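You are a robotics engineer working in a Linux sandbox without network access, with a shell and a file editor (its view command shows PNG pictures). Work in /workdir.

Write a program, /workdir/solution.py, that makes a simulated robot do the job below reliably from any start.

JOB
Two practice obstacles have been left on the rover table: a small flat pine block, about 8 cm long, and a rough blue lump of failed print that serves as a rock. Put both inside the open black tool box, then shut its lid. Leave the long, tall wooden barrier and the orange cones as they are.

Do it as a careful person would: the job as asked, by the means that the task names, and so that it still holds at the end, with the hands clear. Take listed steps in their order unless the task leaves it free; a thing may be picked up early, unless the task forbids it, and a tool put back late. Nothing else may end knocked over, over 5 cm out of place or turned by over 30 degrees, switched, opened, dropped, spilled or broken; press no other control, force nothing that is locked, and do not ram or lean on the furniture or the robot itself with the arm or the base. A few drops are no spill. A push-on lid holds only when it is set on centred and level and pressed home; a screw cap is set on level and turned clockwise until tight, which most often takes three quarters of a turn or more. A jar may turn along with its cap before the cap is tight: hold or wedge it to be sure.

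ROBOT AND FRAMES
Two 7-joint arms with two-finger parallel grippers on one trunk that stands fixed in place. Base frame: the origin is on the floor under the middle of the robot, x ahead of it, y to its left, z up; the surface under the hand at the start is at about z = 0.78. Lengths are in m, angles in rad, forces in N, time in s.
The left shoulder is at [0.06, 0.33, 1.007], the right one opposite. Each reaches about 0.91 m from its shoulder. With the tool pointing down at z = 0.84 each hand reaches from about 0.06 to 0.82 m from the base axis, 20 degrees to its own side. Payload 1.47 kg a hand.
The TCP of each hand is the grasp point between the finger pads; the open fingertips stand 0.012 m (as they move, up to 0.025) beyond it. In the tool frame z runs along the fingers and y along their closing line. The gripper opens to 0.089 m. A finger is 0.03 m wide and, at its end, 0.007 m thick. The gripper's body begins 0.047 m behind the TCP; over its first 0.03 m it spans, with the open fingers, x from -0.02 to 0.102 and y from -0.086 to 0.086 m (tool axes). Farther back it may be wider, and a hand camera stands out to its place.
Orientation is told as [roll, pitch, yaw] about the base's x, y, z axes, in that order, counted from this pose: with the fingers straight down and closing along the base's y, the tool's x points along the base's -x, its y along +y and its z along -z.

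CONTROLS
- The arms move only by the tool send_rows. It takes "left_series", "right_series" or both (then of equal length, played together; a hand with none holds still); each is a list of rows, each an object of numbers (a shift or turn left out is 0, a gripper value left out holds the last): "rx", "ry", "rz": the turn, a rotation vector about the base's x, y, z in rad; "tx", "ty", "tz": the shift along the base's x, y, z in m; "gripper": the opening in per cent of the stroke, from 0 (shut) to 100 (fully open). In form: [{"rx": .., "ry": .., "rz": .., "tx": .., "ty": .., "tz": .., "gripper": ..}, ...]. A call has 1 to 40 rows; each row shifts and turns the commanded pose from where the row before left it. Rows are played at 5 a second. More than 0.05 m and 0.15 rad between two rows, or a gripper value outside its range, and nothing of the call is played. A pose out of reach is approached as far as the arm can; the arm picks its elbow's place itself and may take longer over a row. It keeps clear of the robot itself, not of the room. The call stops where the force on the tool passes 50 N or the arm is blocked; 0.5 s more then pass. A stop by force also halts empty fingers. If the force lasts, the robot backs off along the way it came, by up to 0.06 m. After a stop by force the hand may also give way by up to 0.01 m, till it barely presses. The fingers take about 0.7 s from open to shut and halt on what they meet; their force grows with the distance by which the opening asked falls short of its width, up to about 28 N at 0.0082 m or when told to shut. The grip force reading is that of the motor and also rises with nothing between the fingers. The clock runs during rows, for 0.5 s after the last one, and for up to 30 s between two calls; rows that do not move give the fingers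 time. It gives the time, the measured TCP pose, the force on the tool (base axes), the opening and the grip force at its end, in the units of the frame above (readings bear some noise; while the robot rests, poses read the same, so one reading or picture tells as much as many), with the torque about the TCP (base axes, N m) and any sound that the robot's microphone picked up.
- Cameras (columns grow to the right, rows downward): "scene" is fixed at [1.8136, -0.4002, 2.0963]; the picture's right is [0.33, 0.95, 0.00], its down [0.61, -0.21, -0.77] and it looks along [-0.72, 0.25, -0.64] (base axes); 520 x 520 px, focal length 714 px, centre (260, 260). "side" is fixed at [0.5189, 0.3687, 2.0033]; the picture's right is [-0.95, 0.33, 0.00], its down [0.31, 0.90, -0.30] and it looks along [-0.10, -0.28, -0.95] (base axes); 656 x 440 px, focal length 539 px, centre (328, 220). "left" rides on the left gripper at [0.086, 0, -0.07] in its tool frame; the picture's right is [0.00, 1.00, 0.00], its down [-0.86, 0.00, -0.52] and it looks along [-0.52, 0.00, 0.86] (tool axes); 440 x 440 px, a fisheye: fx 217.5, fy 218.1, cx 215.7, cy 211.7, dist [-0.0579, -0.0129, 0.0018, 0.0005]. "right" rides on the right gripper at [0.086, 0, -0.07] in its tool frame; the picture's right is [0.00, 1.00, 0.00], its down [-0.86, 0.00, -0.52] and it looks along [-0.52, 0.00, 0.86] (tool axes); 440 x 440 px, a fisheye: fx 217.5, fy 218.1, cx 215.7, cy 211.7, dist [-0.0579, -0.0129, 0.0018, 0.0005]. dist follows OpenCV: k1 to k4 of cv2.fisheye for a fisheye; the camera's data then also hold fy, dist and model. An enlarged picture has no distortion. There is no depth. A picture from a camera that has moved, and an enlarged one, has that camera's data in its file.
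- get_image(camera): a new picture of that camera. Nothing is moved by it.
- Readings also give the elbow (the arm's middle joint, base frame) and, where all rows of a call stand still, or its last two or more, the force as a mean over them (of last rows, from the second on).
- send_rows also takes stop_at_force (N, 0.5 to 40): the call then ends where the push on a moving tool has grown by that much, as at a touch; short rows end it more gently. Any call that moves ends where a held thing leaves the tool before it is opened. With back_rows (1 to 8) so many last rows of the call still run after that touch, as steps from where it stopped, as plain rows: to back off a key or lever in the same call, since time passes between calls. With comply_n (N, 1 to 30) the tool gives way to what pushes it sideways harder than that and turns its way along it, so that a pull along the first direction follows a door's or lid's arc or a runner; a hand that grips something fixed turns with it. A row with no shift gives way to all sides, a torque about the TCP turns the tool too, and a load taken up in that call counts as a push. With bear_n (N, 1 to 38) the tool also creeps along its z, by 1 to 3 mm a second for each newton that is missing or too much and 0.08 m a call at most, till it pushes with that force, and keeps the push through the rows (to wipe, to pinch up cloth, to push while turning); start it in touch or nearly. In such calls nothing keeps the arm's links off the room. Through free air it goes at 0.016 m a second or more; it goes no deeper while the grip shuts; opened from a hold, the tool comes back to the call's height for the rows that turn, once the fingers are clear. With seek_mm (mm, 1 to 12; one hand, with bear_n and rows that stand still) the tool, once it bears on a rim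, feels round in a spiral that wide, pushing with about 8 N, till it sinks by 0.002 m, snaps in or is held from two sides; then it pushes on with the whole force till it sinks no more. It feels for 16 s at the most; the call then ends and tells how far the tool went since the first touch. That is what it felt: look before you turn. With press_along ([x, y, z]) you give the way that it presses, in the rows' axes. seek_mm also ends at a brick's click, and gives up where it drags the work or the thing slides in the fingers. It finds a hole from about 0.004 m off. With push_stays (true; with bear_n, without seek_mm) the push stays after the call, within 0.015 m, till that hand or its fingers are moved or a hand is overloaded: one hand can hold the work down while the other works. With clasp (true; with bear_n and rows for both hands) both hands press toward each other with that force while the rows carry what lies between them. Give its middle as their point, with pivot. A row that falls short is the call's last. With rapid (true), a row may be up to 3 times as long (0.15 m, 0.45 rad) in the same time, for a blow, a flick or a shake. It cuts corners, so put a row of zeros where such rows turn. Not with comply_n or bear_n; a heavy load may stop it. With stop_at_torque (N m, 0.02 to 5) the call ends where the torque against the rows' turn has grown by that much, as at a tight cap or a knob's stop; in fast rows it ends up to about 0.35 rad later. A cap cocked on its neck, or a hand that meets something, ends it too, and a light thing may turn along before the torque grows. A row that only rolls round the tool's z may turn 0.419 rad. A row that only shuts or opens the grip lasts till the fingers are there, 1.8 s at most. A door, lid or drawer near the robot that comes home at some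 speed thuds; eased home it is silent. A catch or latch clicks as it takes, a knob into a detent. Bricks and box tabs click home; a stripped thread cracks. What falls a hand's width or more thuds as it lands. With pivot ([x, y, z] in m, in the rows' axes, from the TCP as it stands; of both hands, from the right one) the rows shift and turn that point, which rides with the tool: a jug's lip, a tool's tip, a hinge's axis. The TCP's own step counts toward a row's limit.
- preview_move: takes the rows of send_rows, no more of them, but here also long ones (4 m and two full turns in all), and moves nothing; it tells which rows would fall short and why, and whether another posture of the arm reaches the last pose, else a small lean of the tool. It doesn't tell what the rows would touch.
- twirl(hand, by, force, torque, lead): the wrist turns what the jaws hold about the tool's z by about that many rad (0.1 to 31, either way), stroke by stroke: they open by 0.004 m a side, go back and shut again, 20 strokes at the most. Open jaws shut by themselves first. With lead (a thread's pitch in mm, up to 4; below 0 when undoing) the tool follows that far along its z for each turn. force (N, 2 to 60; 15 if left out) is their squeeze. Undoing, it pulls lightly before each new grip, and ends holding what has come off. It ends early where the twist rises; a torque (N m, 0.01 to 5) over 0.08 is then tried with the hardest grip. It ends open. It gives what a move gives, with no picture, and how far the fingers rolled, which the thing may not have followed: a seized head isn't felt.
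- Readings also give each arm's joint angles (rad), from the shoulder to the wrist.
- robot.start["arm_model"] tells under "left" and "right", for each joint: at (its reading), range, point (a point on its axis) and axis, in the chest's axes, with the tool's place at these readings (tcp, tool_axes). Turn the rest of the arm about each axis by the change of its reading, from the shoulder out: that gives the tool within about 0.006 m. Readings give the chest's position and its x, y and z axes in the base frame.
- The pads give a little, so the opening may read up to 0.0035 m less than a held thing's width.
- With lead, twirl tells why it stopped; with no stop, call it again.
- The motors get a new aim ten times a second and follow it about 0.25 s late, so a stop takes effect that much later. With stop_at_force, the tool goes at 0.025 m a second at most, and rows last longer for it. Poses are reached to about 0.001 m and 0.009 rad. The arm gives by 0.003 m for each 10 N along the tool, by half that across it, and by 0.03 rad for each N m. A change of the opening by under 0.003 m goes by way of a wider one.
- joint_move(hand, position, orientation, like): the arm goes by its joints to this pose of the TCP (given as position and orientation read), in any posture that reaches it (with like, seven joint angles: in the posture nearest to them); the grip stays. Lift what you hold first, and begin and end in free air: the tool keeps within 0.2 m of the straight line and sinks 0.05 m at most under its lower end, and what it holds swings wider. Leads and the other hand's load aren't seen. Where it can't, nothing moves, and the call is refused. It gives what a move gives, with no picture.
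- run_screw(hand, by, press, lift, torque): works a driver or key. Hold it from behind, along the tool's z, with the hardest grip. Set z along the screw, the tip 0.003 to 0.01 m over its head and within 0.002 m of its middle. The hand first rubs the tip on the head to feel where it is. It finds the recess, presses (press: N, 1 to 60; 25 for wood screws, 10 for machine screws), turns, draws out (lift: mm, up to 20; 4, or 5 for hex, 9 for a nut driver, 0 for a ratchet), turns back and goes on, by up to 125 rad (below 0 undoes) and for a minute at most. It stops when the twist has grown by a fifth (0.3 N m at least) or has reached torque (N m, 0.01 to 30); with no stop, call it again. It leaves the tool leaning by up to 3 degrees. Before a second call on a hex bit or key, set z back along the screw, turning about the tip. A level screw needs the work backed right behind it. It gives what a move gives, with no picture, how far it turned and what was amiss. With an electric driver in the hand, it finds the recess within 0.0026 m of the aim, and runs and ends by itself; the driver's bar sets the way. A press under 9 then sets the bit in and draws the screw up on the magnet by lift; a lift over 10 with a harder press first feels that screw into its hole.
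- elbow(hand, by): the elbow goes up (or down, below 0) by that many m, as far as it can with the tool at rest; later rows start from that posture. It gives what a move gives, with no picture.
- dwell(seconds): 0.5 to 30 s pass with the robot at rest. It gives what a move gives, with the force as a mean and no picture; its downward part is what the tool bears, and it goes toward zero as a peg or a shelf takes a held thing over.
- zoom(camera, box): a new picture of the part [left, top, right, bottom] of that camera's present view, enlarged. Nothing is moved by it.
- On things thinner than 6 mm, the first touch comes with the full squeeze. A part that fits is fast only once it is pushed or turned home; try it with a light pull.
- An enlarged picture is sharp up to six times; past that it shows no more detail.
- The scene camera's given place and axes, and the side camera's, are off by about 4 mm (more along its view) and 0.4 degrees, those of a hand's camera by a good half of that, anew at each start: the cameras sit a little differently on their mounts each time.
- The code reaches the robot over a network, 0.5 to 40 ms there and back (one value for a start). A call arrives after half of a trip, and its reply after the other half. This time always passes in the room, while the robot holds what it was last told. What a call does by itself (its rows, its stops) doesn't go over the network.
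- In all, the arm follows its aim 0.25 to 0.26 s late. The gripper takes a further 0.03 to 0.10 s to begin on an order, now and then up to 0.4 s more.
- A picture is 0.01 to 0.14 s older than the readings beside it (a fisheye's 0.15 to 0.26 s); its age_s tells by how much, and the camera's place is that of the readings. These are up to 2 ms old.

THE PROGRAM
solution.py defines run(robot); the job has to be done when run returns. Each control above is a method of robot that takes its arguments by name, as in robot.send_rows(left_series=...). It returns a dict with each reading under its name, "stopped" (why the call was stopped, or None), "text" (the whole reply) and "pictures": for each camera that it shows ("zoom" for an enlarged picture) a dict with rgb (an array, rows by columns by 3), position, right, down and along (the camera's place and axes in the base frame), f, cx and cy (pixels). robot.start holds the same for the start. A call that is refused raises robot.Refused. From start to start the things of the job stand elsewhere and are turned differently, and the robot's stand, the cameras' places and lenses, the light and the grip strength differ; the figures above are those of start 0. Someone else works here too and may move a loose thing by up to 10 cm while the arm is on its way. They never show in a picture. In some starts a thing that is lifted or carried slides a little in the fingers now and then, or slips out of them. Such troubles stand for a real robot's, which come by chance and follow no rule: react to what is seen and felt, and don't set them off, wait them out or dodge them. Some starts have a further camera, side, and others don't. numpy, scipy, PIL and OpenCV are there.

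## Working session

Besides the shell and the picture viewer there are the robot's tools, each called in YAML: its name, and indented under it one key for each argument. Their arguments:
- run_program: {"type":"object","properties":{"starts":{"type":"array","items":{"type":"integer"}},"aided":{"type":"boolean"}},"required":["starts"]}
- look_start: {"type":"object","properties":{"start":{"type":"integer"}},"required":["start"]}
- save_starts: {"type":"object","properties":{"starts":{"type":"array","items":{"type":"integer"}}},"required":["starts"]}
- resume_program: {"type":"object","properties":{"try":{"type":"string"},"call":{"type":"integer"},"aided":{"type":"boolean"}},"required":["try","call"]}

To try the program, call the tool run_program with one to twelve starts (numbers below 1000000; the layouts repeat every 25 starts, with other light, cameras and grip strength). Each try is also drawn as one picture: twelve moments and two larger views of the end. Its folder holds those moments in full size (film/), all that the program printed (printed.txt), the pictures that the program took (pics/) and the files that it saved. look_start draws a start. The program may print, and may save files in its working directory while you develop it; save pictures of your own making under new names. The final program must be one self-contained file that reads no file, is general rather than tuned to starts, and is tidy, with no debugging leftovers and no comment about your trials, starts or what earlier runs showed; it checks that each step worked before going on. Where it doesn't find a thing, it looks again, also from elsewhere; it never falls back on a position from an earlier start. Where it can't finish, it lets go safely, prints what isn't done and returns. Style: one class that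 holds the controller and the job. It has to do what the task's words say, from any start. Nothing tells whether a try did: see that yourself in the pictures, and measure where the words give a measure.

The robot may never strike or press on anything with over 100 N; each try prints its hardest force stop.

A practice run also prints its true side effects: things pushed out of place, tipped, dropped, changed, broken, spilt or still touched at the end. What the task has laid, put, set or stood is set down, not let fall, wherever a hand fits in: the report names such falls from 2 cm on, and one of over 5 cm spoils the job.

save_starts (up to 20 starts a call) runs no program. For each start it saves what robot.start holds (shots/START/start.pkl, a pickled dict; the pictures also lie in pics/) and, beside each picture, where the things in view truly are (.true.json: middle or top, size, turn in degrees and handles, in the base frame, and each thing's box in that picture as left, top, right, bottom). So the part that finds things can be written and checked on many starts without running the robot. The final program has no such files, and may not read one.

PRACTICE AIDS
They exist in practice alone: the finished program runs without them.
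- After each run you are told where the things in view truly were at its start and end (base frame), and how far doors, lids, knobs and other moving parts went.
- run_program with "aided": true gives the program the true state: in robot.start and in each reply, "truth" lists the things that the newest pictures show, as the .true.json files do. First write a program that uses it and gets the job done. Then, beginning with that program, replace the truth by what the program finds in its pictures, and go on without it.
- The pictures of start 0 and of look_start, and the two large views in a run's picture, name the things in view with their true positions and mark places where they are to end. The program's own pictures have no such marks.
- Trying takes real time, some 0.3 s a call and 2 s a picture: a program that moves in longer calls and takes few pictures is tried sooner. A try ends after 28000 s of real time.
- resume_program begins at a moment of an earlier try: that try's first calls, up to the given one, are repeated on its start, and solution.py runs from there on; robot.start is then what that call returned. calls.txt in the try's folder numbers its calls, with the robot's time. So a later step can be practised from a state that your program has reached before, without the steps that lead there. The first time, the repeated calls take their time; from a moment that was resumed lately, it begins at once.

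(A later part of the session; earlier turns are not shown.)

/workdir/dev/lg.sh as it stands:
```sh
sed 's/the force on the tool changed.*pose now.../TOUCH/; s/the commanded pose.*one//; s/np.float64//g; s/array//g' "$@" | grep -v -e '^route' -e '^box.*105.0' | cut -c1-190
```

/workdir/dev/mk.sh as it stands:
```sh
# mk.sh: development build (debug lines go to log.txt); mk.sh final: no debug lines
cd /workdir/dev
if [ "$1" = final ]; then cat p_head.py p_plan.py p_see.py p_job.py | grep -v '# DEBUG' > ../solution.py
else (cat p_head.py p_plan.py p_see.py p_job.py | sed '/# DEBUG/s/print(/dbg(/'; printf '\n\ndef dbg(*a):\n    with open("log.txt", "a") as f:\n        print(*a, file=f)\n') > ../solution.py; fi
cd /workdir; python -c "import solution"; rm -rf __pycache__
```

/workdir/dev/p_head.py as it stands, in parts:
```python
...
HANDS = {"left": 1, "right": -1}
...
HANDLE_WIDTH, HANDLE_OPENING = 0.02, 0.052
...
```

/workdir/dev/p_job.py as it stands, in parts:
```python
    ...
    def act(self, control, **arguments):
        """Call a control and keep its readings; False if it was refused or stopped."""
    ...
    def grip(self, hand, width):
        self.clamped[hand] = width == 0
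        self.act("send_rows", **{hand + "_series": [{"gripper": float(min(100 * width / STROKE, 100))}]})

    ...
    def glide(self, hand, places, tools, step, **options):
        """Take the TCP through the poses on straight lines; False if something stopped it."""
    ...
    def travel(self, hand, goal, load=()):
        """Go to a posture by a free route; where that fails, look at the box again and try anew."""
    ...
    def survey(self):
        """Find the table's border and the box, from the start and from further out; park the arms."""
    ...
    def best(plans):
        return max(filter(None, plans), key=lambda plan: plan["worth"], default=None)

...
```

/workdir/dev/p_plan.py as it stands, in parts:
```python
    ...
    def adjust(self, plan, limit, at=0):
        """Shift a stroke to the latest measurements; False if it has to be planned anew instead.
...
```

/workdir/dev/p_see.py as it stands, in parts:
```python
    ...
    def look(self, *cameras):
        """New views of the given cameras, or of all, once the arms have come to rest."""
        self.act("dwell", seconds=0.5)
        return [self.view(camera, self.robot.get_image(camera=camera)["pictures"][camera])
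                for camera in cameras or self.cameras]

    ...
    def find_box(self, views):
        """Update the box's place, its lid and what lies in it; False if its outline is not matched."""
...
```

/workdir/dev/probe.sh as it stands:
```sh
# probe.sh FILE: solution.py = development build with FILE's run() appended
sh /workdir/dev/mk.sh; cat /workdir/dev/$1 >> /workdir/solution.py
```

run_program:
  starts: [102,112,128,113,114,101,108,111,118,119]

```text
start 102: the program ran to its end; ended at 293 s after 182 calls; force stops 0; side effects: none; picture: runs/034_start102/film.png
truly, at the start (base frame, m): pine block middle [0.39, -0.15, 0.789], turned 180.0 degrees; tool box top [0.666, 0.186, 0.784], turned 112.0 degrees; failed print middle [0.28, 0.247, 0.792], turned 156.0 degrees; tool box lid middle [0.504, 0.121, 0.997], turned to 105.0 degrees (shut 0.0, open 105.0)
truly, at the end (base frame, m): tool box lid middle [0.667, 0.185, 0.947], turned to -0.0 degrees (shut 0.0, open 105.0); marker cone middle [0.42, -0.65, 0.824], turned -95.0 degrees; rover power switch middle [0.392, 0.804, 0.836], turned to -12.0 degrees (shut -12.0, open 12.0); rover go button middle [0.45, 0.795, 0.838], slid to -0.0 (shut 0.0, open 0.003)
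truly, parts that move: tool box lid turns from 0 (shut) to 105 (open) degrees: 105 at the start, -0 to 105 on the way, -0 at the end; rover power switch turns from -12 (shut) to 12 (open) degrees: -12 at the start, -12 to -12 on the way, -12 at the end; rover go button slides from 0 (shut) to 3 (open) mm: -0 at the start, -0 to -0 on the way, -0 at the end; rover left wheel turns from 0 (shut) to 360 (open) degrees: 0 at the start, 0 to 0 on the way, 0 at the end; rover right wheel turns from 0 (shut) to 360 (open) degrees: 0 at the start, 0 to 0 on the way, 0 at the end; rover mode dial turns from 0 (shut) to 60 (open) degrees: 0 at the start, 0 to 0 on the way, 0 at the end
Both things are in the tool box and its lid is shut.

start 112: the program ran to its end; ended at 268 s after 187 calls; force stops 0; side effects: none; picture: runs/034_start112/film.png
truly, at the start (base frame, m): pine block middle [0.39, -0.25, 0.789], turned 180.0 degrees; tool box top [0.761, -0.127, 0.784], turned -171.0 degrees; failed print middle [0.473, 0.311, 0.792], turned -168.0 degrees; tool box lid middle [0.788, -0.3, 0.997], turned to 105.0 degrees (shut 0.0, open 105.0)
truly, at the end (base frame, m): tool box lid middle [0.762, -0.13, 0.947], turned to -0.0 degrees (shut 0.0, open 105.0); rover power switch middle [0.392, 0.704, 0.836], turned to -12.0 degrees (shut -12.0, open 12.0); rover go button middle [0.45, 0.695, 0.838], slid to -0.0 (shut 0.0, open 0.003); rover right wheel middle [0.357, 0.71, 0.812], turned to 0.0 degrees (shut 0.0, open 360.0); rover mode dial middle [0.425, 0.785, 0.844], turned to 0.0 degrees (shut 0.0, open 60.0); rover middle [0.425, 0.739, 0.807], turned 0.0 degrees; marker cone middle [0.42, -0.75, 0.824], turned -95.0 degrees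; rover left wheel middle [0.493, 0.71, 0.812], turned to 0.0 degrees (shut 0.0, open 360.0)
truly, parts that move: tool box lid turns from 0 (shut) to 105 (open) degrees: 105 at the start, -0 to 105 on the way, -0 at the end; rover power switch turns from -12 (shut) to 12 (open) degrees: -12 at the start, -12 to -12 on the way, -12 at the end; rover right wheel turns from 0 (shut) to 360 (open) degrees: 0 at the start, 0 to 0 on the way, 0 at the end; rover mode dial turns from 0 (shut) to 60 (open) degrees: 0 at the start, 0 to 0 on the way, 0 at the end; rover left wheel turns from 0 (shut) to 360 (open) degrees: 0 at the start, 0 to 0 on the way, 0 at the end; rover go button slides from 0 (shut) to 3 (open) mm: -0 at the start, -0 to -0 on the way, -0 at the end
Both things are in the tool box and its lid is shut.

start 128: the program ran to its end; ended at 393 s after 233 calls; force stops 0; side effects: none; picture: runs/034_start128/film.png
truly, at the start (base frame, m): pine block middle [0.34, -0.2, 0.789], turned 180.0 degrees; tool box top [0.748, 0.037, 0.784], turned 84.0 degrees; failed print middle [0.373, 0.223, 0.792], turned 65.0 degrees; tool box lid middle [0.574, 0.055, 0.997], turned to 105.0 degrees (shut 0.0, open 105.0)
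truly, at the end (base frame, m): tool box lid middle [0.747, 0.034, 0.947], turned to -0.0 degrees (shut 0.0, open 105.0); rover power switch middle [0.342, 0.754, 0.836], turned to -12.0 degrees (shut -12.0, open 12.0); rover go button middle [0.4, 0.745, 0.838], slid to -0.0 (shut 0.0, open 0.003); marker cone middle [0.37, -0.7, 0.824], turned -95.0 degrees; rover right wheel middle [0.307, 0.76, 0.812], turned to 0.0 degrees (shut 0.0, open 360.0); rover mode dial middle [0.375, 0.835, 0.844], turned to 0.0 degrees (shut 0.0, open 60.0); rover middle [0.375, 0.789, 0.807], turned 0.0 degrees; rover left wheel middle [0.443, 0.76, 0.812], turned to 0.0 degrees (shut 0.0, open 360.0)
truly, parts that move: tool box lid turns from 0 (shut) to 105 (open) degrees: 105 at the start, -0 to 105 on the way, -0 at the end; rover go button slides from 0 (shut) to 3 (open) mm: -0 at the start, -0 to -0 on the way, -0 at the end; rover power switch turns from -12 (shut) to 12 (open) degrees: -12 at the start, -12 to -12 on the way, -12 at the end; rover right wheel turns from 0 (shut) to 360 (open) degrees: 0 at the start, 0 to 0 on the way, 0 at the end; rover mode dial turns from 0 (shut) to 60 (open) degrees: 0 at the start, 0 to 0 on the way, 0 at the end; rover left wheel turns from 0 (shut) to 360 (open) degrees: 0 at the start, 0 to 0 on the way, 0 at the end
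The pine block is not in the fingers; looking for it again.
The pine block is not in the fingers; looking for it again.
Both things are in the tool box and its lid is shut.

start 113: the program ran to its end; ended at 465 s after 282 calls; force stops 0; side effects: none; picture: runs/034_start113/film.png
truly, at the start (base frame, m): pine block middle [0.34, -0.15, 0.789], turned 180.0 degrees; tool box top [0.705, 0.058, 0.784], turned 69.0 degrees; failed print middle [0.336, 0.298, 0.792], turned 94.0 degrees; tool box lid middle [0.541, 0.119, 0.997], turned to 105.0 degrees (shut 0.0, open 105.0)
truly, at the end (base frame, m): tool box lid middle [0.706, 0.056, 0.947], turned to -0.0 degrees (shut 0.0, open 105.0); marker cone middle [0.37, -0.65, 0.824], turned -95.0 degrees; rover go button middle [0.4, 0.795, 0.838], slid to -0.0 (shut 0.0, open 0.003); rover power switch middle [0.342, 0.804, 0.836], turned to -12.0 degrees (shut -12.0, open 12.0)
truly, parts that move: tool box lid turns from 0 (shut) to 105 (open) degrees: 105 at the start, -0 to 105 on the way, -0 at the end; rover go button slides from 0 (shut) to 3 (open) mm: -0 at the start, -0 to -0 on the way, -0 at the end; rover power switch turns from -12 (shut) to 12 (open) degrees: -12 at the start, -12 to -12 on the way, -12 at the end
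The pine block is not in the fingers; looking for it again.
The blue lump is not in the fingers; looking for it again.
Both things are in the tool box and its lid is shut.

start 114: the program ran to its end; ended at 327 s after 214 calls; force stops 0; side effects: none; picture: runs/034_start114/film.png
truly, at the start (base frame, m): pine block middle [0.34, -0.25, 0.789], turned -180.0 degrees; tool box top [0.781, -0.021, 0.784], turned 70.0 degrees; failed print middle [0.479, 0.237, 0.792], turned 29.0 degrees; tool box lid middle [0.617, 0.038, 0.997], turned to 105.0 degrees (shut 0.0, open 105.0)
truly, at the end (base frame, m): tool box lid middle [0.782, -0.022, 0.947], turned to -0.0 degrees (shut 0.0, open 105.0); rover power switch middle [0.342, 0.704, 0.836], turned to -12.0 degrees (shut -12.0, open 12.0); rover go button middle [0.4, 0.695, 0.838], slid to -0.0 (shut 0.0, open 0.003); rover right wheel middle [0.307, 0.71, 0.812], turned to 0.0 degrees (shut 0.0, open 360.0); rover mode dial middle [0.375, 0.785, 0.844], turned to 0.0 degrees (shut 0.0, open 60.0); rover middle [0.375, 0.739, 0.807], turned 0.0 degrees; rover left wheel middle [0.443, 0.71, 0.812], turned to 0.0 degrees (shut 0.0, open 360.0); marker cone middle [0.37, -0.75, 0.824], turned -95.0 degrees
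truly, parts that move: tool box lid turns from 0 (shut) to 105 (open) degrees: 105 at the start, 0 to 105 on the way, -0 at the end; rover go button slides from 0 (shut) to 3 (open) mm: -0 at the start, -0 to -0 on the way, -0 at the end; rover power switch turns from -12 (shut) to 12 (open) degrees: -12 at the start, -12 to -12 on the way, -12 at the end; rover right wheel turns from 0 (shut) to 360 (open) degrees: 0 at the start, 0 to 0 on the way, 0 at the end; rover mode dial turns from 0 (shut) to 60 (open) degrees: 0 at the start, 0 to 0 on the way, 0 at the end; rover left wheel turns from 0 (shut) to 360 (open) degrees: 0 at the start, 0 to 0 on the way, 0 at the end
The pine block is not in the fingers; looking for it again.
Both things are in the tool box and its lid is shut.

start 101: the program ran to its end; ended at 390 s after 254 calls; force stops 0; side effects: none; picture: runs/034_start101/film.png
truly, at the start (base frame, m): pine block middle [0.34, -0.25, 0.789], turned -180.0 degrees; tool box top [0.732, -0.008, 0.784], turned 39.0 degrees; failed print middle [0.385, 0.202, 0.792], turned -77.0 degrees; tool box lid middle [0.623, 0.129, 0.997], turned to 105.0 degrees (shut 0.0, open 105.0)
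truly, at the end (base frame, m): tool box lid middle [0.733, -0.008, 0.947], turned to -0.0 degrees (shut 0.0, open 105.0); rover power switch middle [0.342, 0.704, 0.836], turned to -12.0 degrees (shut -12.0, open 12.0); rover go button middle [0.4, 0.695, 0.838], slid to -0.0 (shut 0.0, open 0.003); rover right wheel middle [0.307, 0.71, 0.812], turned to 0.0 degrees (shut 0.0, open 360.0); rover mode dial middle [0.375, 0.785, 0.844], turned to 0.0 degrees (shut 0.0, open 60.0); rover middle [0.375, 0.739, 0.807], turned 0.0 degrees; rover left wheel middle [0.443, 0.71, 0.812], turned to 0.0 degrees (shut 0.0, open 360.0); marker cone middle [0.37, -0.75, 0.824], turned -95.0 degrees
truly, parts that move: tool box lid turns from 0 (shut) to 105 (open) degrees: 105 at the start, -0 to 105 on the way, -0 at the end; rover go button slides from 0 (shut) to 3 (open) mm: -0 at the start, -0 to -0 on the way, -0 at the end; rover power switch turns from -12 (shut) to 12 (open) degrees: -12 at the start, -12 to -12 on the way, -12 at the end; rover right wheel turns from 0 (shut) to 360 (open) degrees: 0 at the start, 0 to 0 on the way, 0 at the end; rover left wheel turns from 0 (shut) to 360 (open) degrees: 0 at the start, 0 to 0 on the way, 0 at the end; rover mode dial turns from 0 (shut) to 60 (open) degrees: 0 at the start, 0 to 0 on the way, 0 at the end
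The pine block is not in the fingers; looking for it again.
The pine block is not in the fingers; looking for it again.
The pine block is not in the fingers; looking for it again.
Both things are in the tool box and its lid is shut.

start 108: the program ran to its end; ended at 385 s after 243 calls; force stops 0; side effects: none; picture: runs/034_start108/film.png
truly, at the start (base frame, m): pine block middle [0.39, -0.25, 0.789], turned 180.0 degrees; tool box top [0.751, 0.042, 0.784], turned 105.0 degrees; failed print middle [0.271, 0.303, 0.792], turned -175.0 degrees; tool box lid middle [0.583, -0.005, 0.997], turned to 105.0 degrees (shut 0.0, open 105.0)
truly, at the end (base frame, m): tool box lid middle [0.754, 0.042, 0.947], turned to -0.0 degrees (shut 0.0, open 105.0); rover power switch middle [0.392, 0.704, 0.836], turned to -12.0 degrees (shut -12.0, open 12.0); rover go button middle [0.45, 0.695, 0.838], slid to -0.0 (shut 0.0, open 0.003); rover right wheel middle [0.357, 0.71, 0.812], turned to 0.0 degrees (shut 0.0, open 360.0); rover mode dial middle [0.425, 0.785, 0.844], turned to 0.0 degrees (shut 0.0, open 60.0); rover middle [0.425, 0.739, 0.807], turned 0.0 degrees; marker cone middle [0.42, -0.75, 0.824], turned -95.0 degrees; rover left wheel middle [0.493, 0.71, 0.812], turned to 0.0 degrees (shut 0.0, open 360.0)
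truly, parts that move: tool box lid turns from 0 (shut) to 105 (open) degrees: 105 at the start, -0 to 105 on the way, -0 at the end; rover power switch turns from -12 (shut) to 12 (open) degrees: -12 at the start, -12 to -12 on the way, -12 at the end; rover go button slides from 0 (shut) to 3 (open) mm: -0 at the start, -0 to -0 on the way, -0 at the end; rover right wheel turns from 0 (shut) to 360 (open) degrees: 0 at the start, 0 to 0 on the way, 0 at the end; rover mode dial turns from 0 (shut) to 60 (open) degrees: 0 at the start, 0 to 0 on the way, 0 at the end; rover left wheel turns from 0 (shut) to 360 (open) degrees: 0 at the start, 0 to 0 on the way, 0 at the end
Both things are in the tool box and its lid is shut.

start 111: the program ran to its end; ended at 257 s after 159 calls; force stops 0; side effects: none; picture: runs/034_start111/film.png
truly, at the start (base frame, m): pine block middle [0.39, -0.15, 0.789], turned 180.0 degrees; tool box top [0.659, 0.23, 0.784], turned 22.0 degrees; failed print middle [0.367, 0.274, 0.792], turned 106.0 degrees; tool box lid middle [0.594, 0.392, 0.997], turned to 105.0 degrees (shut 0.0, open 105.0)
truly, at the end (base frame, m): tool box lid middle [0.661, 0.228, 0.947], turned to -0.0 degrees (shut 0.0, open 105.0); marker cone middle [0.42, -0.65, 0.824], turned -95.0 degrees; rover power switch middle [0.392, 0.804, 0.836], turned to -12.0 degrees (shut -12.0, open 12.0); rover go button middle [0.45, 0.795, 0.838], slid to -0.0 (shut 0.0, open 0.003)
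truly, parts that move: tool box lid turns from 0 (shut) to 105 (open) degrees: 105 at the start, -0 to 105 on the way, -0 at the end; rover power switch turns from -12 (shut) to 12 (open) degrees: -12 at the start, -12 to -12 on the way, -12 at the end; rover go button slides from 0 (shut) to 3 (open) mm: -0 at the start, -0 to -0 on the way, -0 at the end; rover left wheel turns from 0 (shut) to 360 (open) degrees: 0 at the start, 0 to 0 on the way, 0 at the end; rover right wheel turns from 0 (shut) to 360 (open) degrees: 0 at the start, 0 to 0 on the way, 0 at the end; rover mode dial turns from 0 (shut) to 60 (open) degrees: 0 at the start, 0 to 0 on the way, 0 at the end
Both things are in the tool box and its lid is shut.

start 118: the program ran to its end; ended at 256 s after 175 calls; force stops 0; side effects: none; picture: runs/034_start118/film.png
truly, at the start (base frame, m): pine block middle [0.34, -0.25, 0.789], turned 180.0 degrees; tool box top [0.655, -0.049, 0.784], turned 12.0 degrees; failed print middle [0.291, 0.276, 0.792], turned -11.0 degrees; tool box lid middle [0.619, 0.122, 0.997], turned to 105.0 degrees (shut 0.0, open 105.0)
truly, at the end (base frame, m): tool box lid middle [0.657, -0.053, 0.947], turned to -0.0 degrees (shut 0.0, open 105.0); rover power switch middle [0.342, 0.704, 0.836], turned to -12.0 degrees (shut -12.0, open 12.0); rover go button middle [0.4, 0.695, 0.838], slid to -0.0 (shut 0.0, open 0.003); rover right wheel middle [0.307, 0.71, 0.812], turned to 0.0 degrees (shut 0.0, open 360.0); rover mode dial middle [0.375, 0.785, 0.844], turned to 0.0 degrees (shut 0.0, open 60.0); rover middle [0.375, 0.739, 0.807], turned 0.0 degrees; rover left wheel middle [0.443, 0.71, 0.812], turned to 0.0 degrees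 (shut 0.0, open 360.0); marker cone middle [0.37, -0.75, 0.824], turned -95.0 degrees
truly, parts that move: tool box lid turns from 0 (shut) to 105 (open) degrees: 105 at the start, -0 to 105 on the way, -0 at the end; rover go button slides from 0 (shut) to 3 (open) mm: -0 at the start, -0 to -0 on the way, -0 at the end; rover power switch turns from -12 (shut) to 12 (open) degrees: -12 at the start, -12 to -12 on the way, -12 at the end; rover right wheel turns from 0 (shut) to 360 (open) degrees: 0 at the start, 0 to 0 on the way, 0 at the end; rover left wheel turns from 0 (shut) to 360 (open) degrees: 0 at the start, 0 to 0 on the way, 0 at the end; rover mode dial turns from 0 (shut) to 60 (open) degrees: 0 at the start, 0 to 0 on the way, 0 at the end
Both things are in the tool box and its lid is shut.

start 119: the program ran to its end; ended at 350 s after 224 calls; force stops 0; side effects: none; picture: runs/034_start119/film.png
truly, at the start (base frame, m): pine block middle [0.39, -0.25, 0.789], turned 180.0 degrees; tool box top [0.718, 0.047, 0.784], turned -151.0 degrees; failed print middle [0.453, 0.115, 0.792], turned 3.0 degrees; tool box lid middle [0.803, -0.106, 0.997], turned to 105.0 degrees (shut 0.0, open 105.0)
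truly, at the end (base frame, m): tool box lid middle [0.719, 0.046, 0.947], turned to -0.0 degrees (shut 0.0, open 105.0); rover power switch middle [0.392, 0.704, 0.836], turned to -12.0 degrees (shut -12.0, open 12.0); rover go button middle [0.45, 0.695, 0.838], slid to -0.0 (shut 0.0, open 0.003); rover right wheel middle [0.357, 0.71, 0.812], turned to 0.0 degrees (shut 0.0, open 360.0); rover mode dial middle [0.425, 0.785, 0.844], turned to 0.0 degrees (shut 0.0, open 60.0); rover middle [0.425, 0.739, 0.807], turned 0.0 degrees; marker cone middle [0.42, -0.75, 0.824], turned -95.0 degrees; rover left wheel middle [0.493, 0.71, 0.812], turned to 0.0 degrees (shut 0.0, open 360.0)
truly, parts that move: tool box lid turns from 0 (shut) to 105 (open) degrees: 105 at the start, -0 to 105 on the way, -0 at the end; rover go button slides from 0 (shut) to 3 (open) mm: -0 at the start, -0 to -0 on the way, -0 at the end; rover power switch turns from -12 (shut) to 12 (open) degrees: -12 at the start, -12 to -12 on the way, -12 at the end; rover right wheel turns from 0 (shut) to 360 (open) degrees: 0 at the start, 0 to 0 on the way, 0 at the end; rover mode dial turns from 0 (shut) to 60 (open) degrees: 0 at the start, 0 to 0 on the way, 0 at the end; rover left wheel turns from 0 (shut) to 360 (open) degrees: 0 at the start, 0 to 0 on the way, 0 at the end
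The pine block is not in the fingers; looking for it again.
Both things are in the tool box and its lid is shut.
```

```bash
cd /workdir; python - <<'E'
import glob,re
for d in sorted(glob.glob('runs/034_*')):
    L=open(d+'/log.txt').read().splitlines()
    lifted=[l for l in L if l.startswith('lifted')]
    empty=sum(float(l.split()[2])>0.06 for l in lifted)
    slips=sum('held thing left' in l for l in L)
    touches=[i for i,l in enumerate(L) if 'force on the tool changed' in l and not L[i+1].startswith('at floor')]
    floor=[re.findall(r'-?[\d.]+(?:e-?\d+)?',l.split(']')[0])[2] for l in L if l.startswith('at floor')]
    adj=[l.split() for l in L if 'adjust' in l]
    miss=sum(float(a[-1].strip('[]'))>0.012 for a in adj); moved=sum(float(a[1])>0.03 for a in adj)
    print(d[9:],'picks',len(lifted),'aborted',empty,'slips',slips,'other touches',len(touches),'floor',[round(float(x)*1000) for x in floor],'miss',miss,'moved',moved,'off',sum(l.startswith('  off') for l in L),'none',sum(l.endswith(' []') and l.startswith('close') for l in L),'turn',sum(' turn ' in l for l in L),'lid',sum(l.startswith('lid') for l in L))
E
sh dev/lg.sh runs/034_start108/log.txt | grep -e '^blue lump' -e adjust -e lifted | tail -n +5 | cut -c1-80 | head -30
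```

```text
start101 picks 5 aborted 1 slips 2 other touches 0 floor [14, 3] miss 0 moved 0 off 0 none 0 turn 0 lid 1
start102 picks 2 aborted 0 slips 0 other touches 0 floor [0, 1] miss 0 moved 0 off 0 none 0 turn 0 lid 1
start108 picks 4 aborted 2 slips 0 other touches 0 floor [2, 6] miss 1 moved 1 off 0 none 0 turn 0 lid 1
start111 picks 2 aborted 0 slips 0 other touches 0 floor [2, 0] miss 0 moved 0 off 0 none 0 turn 0 lid 1
start112 picks 3 aborted 1 slips 0 other touches 0 floor [8, -1] miss 0 moved 1 off 0 none 0 turn 0 lid 1
start113 picks 6 aborted 2 slips 2 other touches 0 floor [10, 1] miss 0 moved 1 off 0 none 0 turn 1 lid 1
start114 picks 3 aborted 0 slips 1 other touches 0 floor [4, 5] miss 0 moved 0 off 0 none 0 turn 0 lid 1
start118 picks 2 aborted 0 slips 0 other touches 0 floor [1, 0] miss 0 moved 0 off 0 none 0 turn 0 lid 1
start119 picks 3 aborted 0 slips 1 other touches 0 floor [46, 2, 1] miss 0 moved 0 off 0 none 0 turn 0 lid 1
start128 picks 4 aborted 0 slips 2 other touches 0 floor [9, 9] miss 0 moved 0 off 1 none 0 turn 0 lid 1
  adjust 0.0005 room 0.0432 0.0432 miss [0.]
lifted 96.7 0.0499 [1.1, 0.0, -0.4]
  adjust 0.0014 room 0.0228 0.0204 miss [0.]
blue lump left grasp 0.018 [-0.33  0.42  0.    0.01  0.  ] 0.017
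blue lump right grasp 0.016 [ 1.   -0.2  -0.04 -0.09  0.  ] None
  adjust 0.0071 room 0.0181 0.0121 miss [0.]
  adjust 0.0006 room 0.0181 0.0115 miss [0.]
lifted 178.0 0.0697 [0.1, -0.1, 0.4]
blue lump left grasp 0.012 [ 0.31 -0.43  0.04  0.03  0.  ] 0.013
blue lump left grasp 0.01 [ 0.2  -0.38 -0.   -0.02  0.  ] 0.008
blue lump left grasp 0.011 [-0.81  0.29 -0.04 -0.01  0.  ] 0.014
  adjust 0.0044 room 0.0115 0.0049 miss [0.]
blue lump left grasp 0.007 [-0.2   0.43  0.    0.    0.  ] 0.019
blue lump left grasp 0.007 [ 0.95 -0.32  0.03  0.01  0.  ] 0.005
blue lump left grasp 0.007 [-0.33  0.3  -0.02  0.07  0.  ] 0.016
  adjust 0.004 room 0.0073 0.0113 miss [0.]
  adjust 0.0011 room 0.0073 0.0109 miss [0.]
lifted 281.1 0.0289 [0.8, -0.3, -0.4]
  adjust 0.0012 room 0.0165 0.0165 miss [0.]
  adjust 0.0005 room 0.0286 0.0286 miss [0.]
```

```bash
cd /workdir; sh dev/mk.sh final; cp solution.py dev/old/final_candidate.py; python - <<'E'
import ast,re
s=open('solution.py').read(); t=ast.parse(s)
print('lines',len(s.splitlines()),'long',sum(len(l)>120 for l in s.splitlines()),'classes',[n.name for n in t.body if isinstance(n,ast.ClassDef)])
names=[n.id for a in t.body if isinstance(a,ast.Assign) for x in a.targets for n in ast.walk(x) if isinstance(n,ast.Name)]+[n.name for n in ast.walk(t) if isinstance(n,ast.FunctionDef)]
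print('unused',[n for n in names if len(re.findall(r'\b'+n+r'\b',s))<2 and n!='__init__'])
print('suspect',re.findall(r'(?i)debug|dbg|truth|open\(|pickle|\btrial|earlier run|start \d+|imread|imwrite|sleep',s))
E
md5sum solution.py
```

```text
lines 1199 long 0 classes ['ToolBoxJob']
unused []
suspect []
99301b9923af0c5bc928c984fef6ed2f  solution.py
```

run_program:
  starts: [20,21,22,23,24]

```text
start 20: the program ran to its end; ended at 342 s after 233 calls; force stops 0; side effects: none; picture: runs/035_start20/film.png
truly, at the start (base frame, m): pine block middle [0.34, -0.2, 0.789], turned 180.0 degrees; tool box top [0.642, 0.094, 0.784], turned 71.0 degrees; failed print middle [0.25, 0.229, 0.792], turned -152.0 degrees; tool box lid middle [0.477, 0.151, 0.997], turned to 105.0 degrees (shut 0.0, open 105.0)
truly, at the end (base frame, m): tool box lid middle [0.641, 0.094, 0.947], turned to -0.0 degrees (shut 0.0, open 105.0); rover power switch middle [0.342, 0.754, 0.836], turned to -12.0 degrees (shut -12.0, open 12.0); rover go button middle [0.4, 0.745, 0.838], slid to -0.0 (shut 0.0, open 0.003); marker cone middle [0.37, -0.7, 0.824], turned -95.0 degrees; rover right wheel middle [0.307, 0.76, 0.812], turned to 0.0 degrees (shut 0.0, open 360.0); rover mode dial middle [0.375, 0.835, 0.844], turned to 0.0 degrees (shut 0.0, open 60.0); rover middle [0.375, 0.789, 0.807], turned 0.0 degrees; rover left wheel middle [0.443, 0.76, 0.812], turned to 0.0 degrees (shut 0.0, open 360.0)
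truly, parts that move: tool box lid turns from 0 (shut) to 105 (open) degrees: 105 at the start, -0 to 105 on the way, -0 at the end; rover go button slides from 0 (shut) to 3 (open) mm: -0 at the start, -0 to -0 on the way, -0 at the end; rover power switch turns from -12 (shut) to 12 (open) degrees: -12 at the start, -12 to -12 on the way, -12 at the end; rover right wheel turns from 0 (shut) to 360 (open) degrees: 0 at the start, 0 to 0 on the way, 0 at the end; rover mode dial turns from 0 (shut) to 60 (open) degrees: 0 at the start, 0 to 0 on the way, 0 at the end; rover left wheel turns from 0 (shut) to 360 (open) degrees: 0 at the start, 0 to 0 on the way, 0 at the end
The pine block is not in the fingers; looking for it again.
Both things are in the tool box and its lid is shut.

start 21: the program ran to its end; ended at 265 s after 182 calls; force stops 0; side effects: none; picture: runs/035_start21/film.png
truly, at the start (base frame, m): pine block middle [0.39, -0.2, 0.789], turned 180.0 degrees; tool box top [0.647, 0.133, 0.784], turned -113.0 degrees; failed print middle [0.402, 0.331, 0.792], turned 10.0 degrees; tool box lid middle [0.808, 0.065, 0.997], turned to 105.0 degrees (shut 0.0, open 105.0)
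truly, at the end (base frame, m): pine block middle [0.671, 0.209, 0.793], turned 33.0 degrees; tool box top [0.647, 0.133, 0.784], turned -113.0 degrees; failed print middle [0.607, 0.079, 0.796], turned 102.0 degrees; tool box lid middle [0.808, 0.065, 0.997], turned to 105.0 degrees (shut 0.0, open 105.0); rover power switch middle [0.392, 0.754, 0.836], turned to -12.0 degrees (shut -12.0, open 12.0); rover go button middle [0.45, 0.745, 0.838], slid to -0.0 (shut 0.0, open 0.003); marker cone middle [0.42, -0.7, 0.824], turned -95.0 degrees; rover right wheel middle [0.357, 0.76, 0.812], turned to 0.0 degrees (shut 0.0, open 360.0); rover middle [0.425, 0.789, 0.807], turned 0.0 degrees
truly, parts that move: tool box lid turns from 0 (shut) to 105 (open) degrees: 105 at the start, 105 to 105 on the way, 105 at the end; rover power switch turns from -12 (shut) to 12 (open) degrees: -12 at the start, -12 to -12 on the way, -12 at the end; rover right wheel turns from 0 (shut) to 360 (open) degrees: 0 at the start, 0 to 0 on the way, 0 at the end; rover mode dial turns from 0 (shut) to 60 (open) degrees: 0 at the start, 0 to 0 on the way, 0 at the end; rover go button slides from 0 (shut) to 3 (open) mm: -0 at the start, -0 to -0 on the way, -0 at the end; rover left wheel turns from 0 (shut) to 360 (open) degrees: 0 at the start, 0 to 0 on the way, 0 at the end
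The pine block is not in the fingers; looking for it again.
Not done: both things are in the tool box, but its lid is not seen shut.

start 22: the program ran to its end; ended at 203 s after 148 calls; force stops 0; side effects: none; picture: runs/035_start22/film.png
truly, at the start (base frame, m): pine block middle [0.34, -0.2, 0.789], turned 180.0 degrees; tool box top [0.579, -0.034, 0.784], turned -94.0 degrees; failed print middle [0.419, 0.34, 0.792], turned -135.0 degrees; tool box lid middle [0.753, -0.047, 0.997], turned to 105.0 degrees (shut 0.0, open 105.0)
truly, at the end (base frame, m): pine block middle [0.577, -0.141, 0.793], turned 53.0 degrees; tool box top [0.579, -0.034, 0.784], turned -94.0 degrees; failed print middle [0.576, -0.035, 0.796], turned 57.0 degrees; tool box lid middle [0.753, -0.047, 0.997], turned to 105.0 degrees (shut 0.0, open 105.0); rover power switch middle [0.342, 0.754, 0.836], turned to -12.0 degrees (shut -12.0, open 12.0); rover go button middle [0.4, 0.745, 0.838], slid to -0.0 (shut 0.0, open 0.003); marker cone middle [0.37, -0.7, 0.824], turned -95.0 degrees; rover middle [0.375, 0.789, 0.807], turned 0.0 degrees; rover left wheel middle [0.443, 0.76, 0.812], turned to 0.0 degrees (shut 0.0, open 360.0)
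truly, parts that move: tool box lid turns from 0 (shut) to 105 (open) degrees: 105 at the start, 105 to 105 on the way, 105 at the end; rover go button slides from 0 (shut) to 3 (open) mm: -0 at the start, -0 to -0 on the way, -0 at the end; rover power switch turns from -12 (shut) to 12 (open) degrees: -12 at the start, -12 to -12 on the way, -12 at the end; rover right wheel turns from 0 (shut) to 360 (open) degrees: 0 at the start, 0 to 0 on the way, 0 at the end; rover mode dial turns from 0 (shut) to 60 (open) degrees: 0 at the start, 0 to 0 on the way, 0 at the end; rover left wheel turns from 0 (shut) to 360 (open) degrees: 0 at the start, 0 to 0 on the way, 0 at the end
Not done: both things are in the tool box, but its lid is not seen shut.

start 23: the program ran to its end; ended at 242 s after 174 calls; force stops 0; side effects: none; picture: runs/035_start23/film.png
truly, at the start (base frame, m): pine block middle [0.34, -0.25, 0.789], turned 180.0 degrees; tool box top [0.776, -0.008, 0.784], turned -179.0 degrees; failed print middle [0.395, 0.097, 0.792], turned -72.0 degrees; tool box lid middle [0.778, -0.183, 0.997], turned to 105.0 degrees (shut 0.0, open 105.0)
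truly, at the end (base frame, m): tool box lid middle [0.778, -0.014, 0.947], turned to -0.0 degrees (shut 0.0, open 105.0); rover power switch middle [0.342, 0.704, 0.836], turned to -12.0 degrees (shut -12.0, open 12.0); rover go button middle [0.4, 0.695, 0.838], slid to -0.0 (shut 0.0, open 0.003); rover right wheel middle [0.307, 0.71, 0.812], turned to 0.0 degrees (shut 0.0, open 360.0); rover middle [0.375, 0.739, 0.807], turned 0.0 degrees; rover left wheel middle [0.443, 0.71, 0.812], turned to 0.0 degrees (shut 0.0, open 360.0); marker cone middle [0.37, -0.75, 0.824], turned -95.0 degrees
truly, parts that move: tool box lid turns from 0 (shut) to 105 (open) degrees: 105 at the start, -0 to 105 on the way, -0 at the end; rover go button slides from 0 (shut) to 3 (open) mm: -0 at the start, -0 to -0 on the way, -0 at the end; rover power switch turns from -12 (shut) to 12 (open) degrees: -12 at the start, -12 to -12 on the way, -12 at the end; rover right wheel turns from 0 (shut) to 360 (open) degrees: 0 at the start, 0 to 0 on the way, 0 at the end; rover left wheel turns from 0 (shut) to 360 (open) degrees: 0 at the start, 0 to 0 on the way, 0 at the end; rover mode dial turns from 0 (shut) to 60 (open) degrees: 0 at the start, 0 to 0 on the way, 0 at the end
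Both things are in the tool box and its lid is shut.

start 24: the program ran to its end; ended at 260 s after 183 calls; force stops 0; side effects: none; picture: runs/035_start24/film.png
truly, at the start (base frame, m): pine block middle [0.39, -0.15, 0.789], turned 180.0 degrees; tool box top [0.768, 0.174, 0.784], turned 5.0 degrees; failed print middle [0.382, 0.386, 0.792], turned -138.0 degrees; tool box lid middle [0.752, 0.348, 0.997], turned to 105.0 degrees (shut 0.0, open 105.0)
truly, at the end (base frame, m): tool box lid middle [0.767, 0.175, 0.947], turned to -0.0 degrees (shut 0.0, open 105.0); marker cone middle [0.42, -0.65, 0.824], turned -95.0 degrees; rover power switch middle [0.392, 0.804, 0.836], turned to -12.0 degrees (shut -12.0, open 12.0); rover go button middle [0.45, 0.795, 0.838], slid to -0.0 (shut 0.0, open 0.003)
truly, parts that move: tool box lid turns from 0 (shut) to 105 (open) degrees: 105 at the start, -0 to 105 on the way, -0 at the end; rover power switch turns from -12 (shut) to 12 (open) degrees: -12 at the start, -12 to -12 on the way, -12 at the end; rover go button slides from 0 (shut) to 3 (open) mm: -0 at the start, -0 to -0 on the way, -0 at the end; rover right wheel turns from 0 (shut) to 360 (open) degrees: 0 at the start, 0 to 0 on the way, 0 at the end; rover left wheel turns from 0 (shut) to 360 (open) degrees: 0 at the start, 0 to 0 on the way, 0 at the end; rover mode dial turns from 0 (shut) to 60 (open) degrees: 0 at the start, 0 to 0 on the way, 0 at the end
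Both things are in the tool box and its lid is shut.
```

```bash
cd /workdir; python - <<'E'
import cv2,glob,numpy as np
ims=[]
for s in (21,22):
    f=sorted(glob.glob(f'runs/035_start{s}/pics/*_scene.png'))[-1]; ims.append(cv2.imread(f))
h=min(i.shape[0] for i in ims)
cv2.imwrite('/tmp/a.png',np.hstack([cv2.resize(i,(int(i.shape[1]*440/i.shape[0]),440)) for i in ims]))
E
tail -n 12 runs/035_start22/calls.txt | tr '\n' ';'
```

```text
137 193.0 s get_image;138 193.1 s get_image;139 198.0 s dwell;140 198.0 s get_image;141 198.1 s get_image;142 198.1 s get_image;143 198.2 s get_image;144 203.1 s dwell;145 203.1 s get_image;146 203.2 s get_image;147 203.2 s get_image;148 203.3 s get_image;
```

View /tmp/a.png

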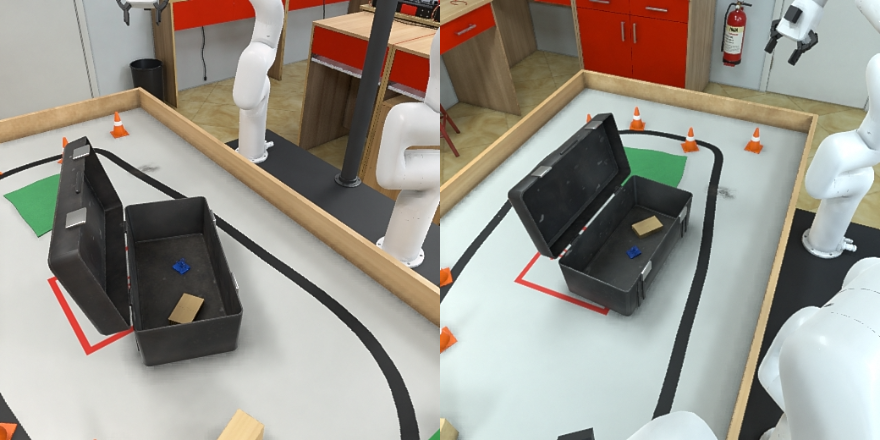

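save_starts:
  starts: [20,21,22,23,24]

```text
shots/20: start.pkl, pics/000_scene.true.json, pics/000_right.true.json, pics/000_left.true.json, pics/000_side.true.json
shots/21: start.pkl, pics/000_scene.true.json, pics/000_right.true.json, pics/000_left.true.json, pics/000_side.true.json
shots/22: start.pkl, pics/000_scene.true.json, pics/000_right.true.json, pics/000_left.true.json, pics/000_side.true.json
shots/23: start.pkl, pics/000_scene.true.json, pics/000_right.true.json, pics/000_left.true.json, pics/000_side.true.json
shots/24: start.pkl, pics/000_scene.true.json, pics/000_right.true.json, pics/000_left.true.json, pics/000_side.true.json
```

```bash
cd /workdir/dev; cat > pr12.py <<'E'


class Probe(ToolBoxJob):
    def run(self):
        self.survey()
        plan = self.best(map(self.plan_lid, HANDS))
        hand, places, tools = plan["hand"], plan["places"], plan["tools"]
        self.grip(hand, HANDLE_OPENING)
        self.travel(hand, plan["entry"]); self.find_box(self.look()); self.adjust(plan, 0.02)
        self.glide(hand, places[:2], tools[:2], 0.005, stop_at_force=4)
        self.grip(hand, 0)
        last = 2
        for k in (4, 6, 7, 8, 9, 11, 13):
            self.glide(hand, places[last:k + 1], tools[last:k + 1], 0.008, stop_at_force=20)
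            last = k + 1
            self.act("dwell", seconds=0.5); f1 = np.round(self.state[hand + "_force"], 1)
            self.grip(hand, 0.04); self.act("dwell", seconds=1.5); f2 = np.round(self.state[hand + "_force"], 1)
            t = [x for c in ("scene",) for x in self.robot.get_image(camera=c)["truth"] if x["name"] == "tool box lid"]
            print(round(105 * (1 - (k - 1) / 14), 1), f1, f2, t and {a: b for a, b in t[0].items() if a not in ("box", "name") and (k == 4 or a not in ("size", "centre", "handles"))})
            self.grip(hand, 0)


def run(robot):
    Probe(robot).run()
E
sh probe.sh pr12.py
```

```text
(no output)
```

run_program:
  starts: [24]
  aided: true

```text
start 24: the program ran to its end; ended at 110 s after 96 calls; force stops 0; side effects: none; picture: runs/037_start24/film.png
truly, at the start (base frame, m): pine block middle [0.39, -0.15, 0.789], turned 180.0 degrees; tool box top [0.768, 0.174, 0.784], turned 5.0 degrees; failed print middle [0.382, 0.386, 0.792], turned -138.0 degrees; tool box lid middle [0.752, 0.348, 0.997], turned to 105.0 degrees (shut 0.0, open 105.0)
truly, at the end (base frame, m): pine block middle [0.39, -0.15, 0.789], turned 180.0 degrees; tool box top [0.768, 0.176, 0.784], turned 5.0 degrees; failed print middle [0.382, 0.386, 0.792], turned -138.0 degrees; tool box lid middle [0.768, 0.175, 0.947], turned to -0.0 degrees (shut 0.0, open 105.0); tool box middle [0.768, 0.176, 0.841], turned 5.0 degrees; marker cone middle [0.95, 0.45, 0.824], turned -112.0 degrees; marker cone middle [0.42, -0.65, 0.824], turned -95.0 degrees; marker cone middle [1.09, 0.3, 0.824], turned -129.0 degrees
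truly, parts that move: tool box lid turns from 0 (shut) to 105 (open) degrees: 105 at the start, -0 to 105 on the way, -0 at the end; rover power switch turns from -12 (shut) to 12 (open) degrees: -12 at the start, -12 to -12 on the way, -12 at the end; rover go button slides from 0 (shut) to 3 (open) mm: -0 at the start, -0 to -0 on the way, -0 at the end; rover right wheel turns from 0 (shut) to 360 (open) degrees: 0 at the start, 0 to 0 on the way, 0 at the end; rover left wheel turns from 0 (shut) to 360 (open) degrees: 0 at the start, 0 to 0 on the way, 0 at the end; rover mode dial turns from 0 (shut) to 60 (open) degrees: 0 at the start, 0 to 0 on the way, 0 at the end
82.5 [-2.   1.7 -2.5] [0.1 2.2 1.5] {'centre': [0.756, 0.312, 1.015], 'handles': [[0.76, 0.266, 1.117]], 'moves': 'turns', 'axis': [-1.0, -0.09, 0.0], 'pivot': [0.759, 0.28, 0.904], 'now': 84.7, 'shut_open': [0.0, 105.0]}
67.5 [-1.6  0.9 -8.6] [ 0.4  0.8 -0.9] {'moves': 'turns', 'axis': [-1.0, -0.09, 0.0], 'pivot': [0.759, 0.282, 0.904], 'now': 66.7, 'shut_open': [0.0, 105.0]}
60.0 [ 2.7 -1.5 -2.7] [-0.2  0.6 -0.6] {'moves': 'turns', 'axis': [-1.0, -0.09, 0.0], 'pivot': [0.758, 0.282, 0.904], 'now': -0.0, 'shut_open': [0.0, 105.0]}
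52.5 [ 0.3 -0.1 -0.7] [ 0.5 -0.5  0.3] {'moves': 'turns', 'axis': [-1.0, -0.09, 0.0], 'pivot': [0.758, 0.282, 0.904], 'now': -0.0, 'shut_open': [0.0, 105.0]}
45.0 [ 0.2 -0.7  0. ] [ 0.7 -0.1  0. ] {'moves': 'turns', 'axis': [-1.0, -0.09, 0.0], 'pivot': [0.758, 0.282, 0.904], 'now': -0.0, 'shut_open': [0.0, 105.0]}
30.0 [-0.4 -0.5  0.5] [ 0.3 -0.1 -0.7] {'moves': 'turns', 'axis': [-1.0, -0.09, 0.0], 'pivot': [0.758, 0.282, 0.904], 'now': -0.0, 'shut_open': [0.0, 105.0]}
15.0 [-0.1 -0.1 -0.9] [ 0.8  0.3 -0.1] {'moves': 'turns', 'axis': [-1.0, -0.09, 0.0], 'pivot': [0.758, 0.282, 0.904], 'now': -0.0, 'shut_open': [0.0, 105.0]}
```

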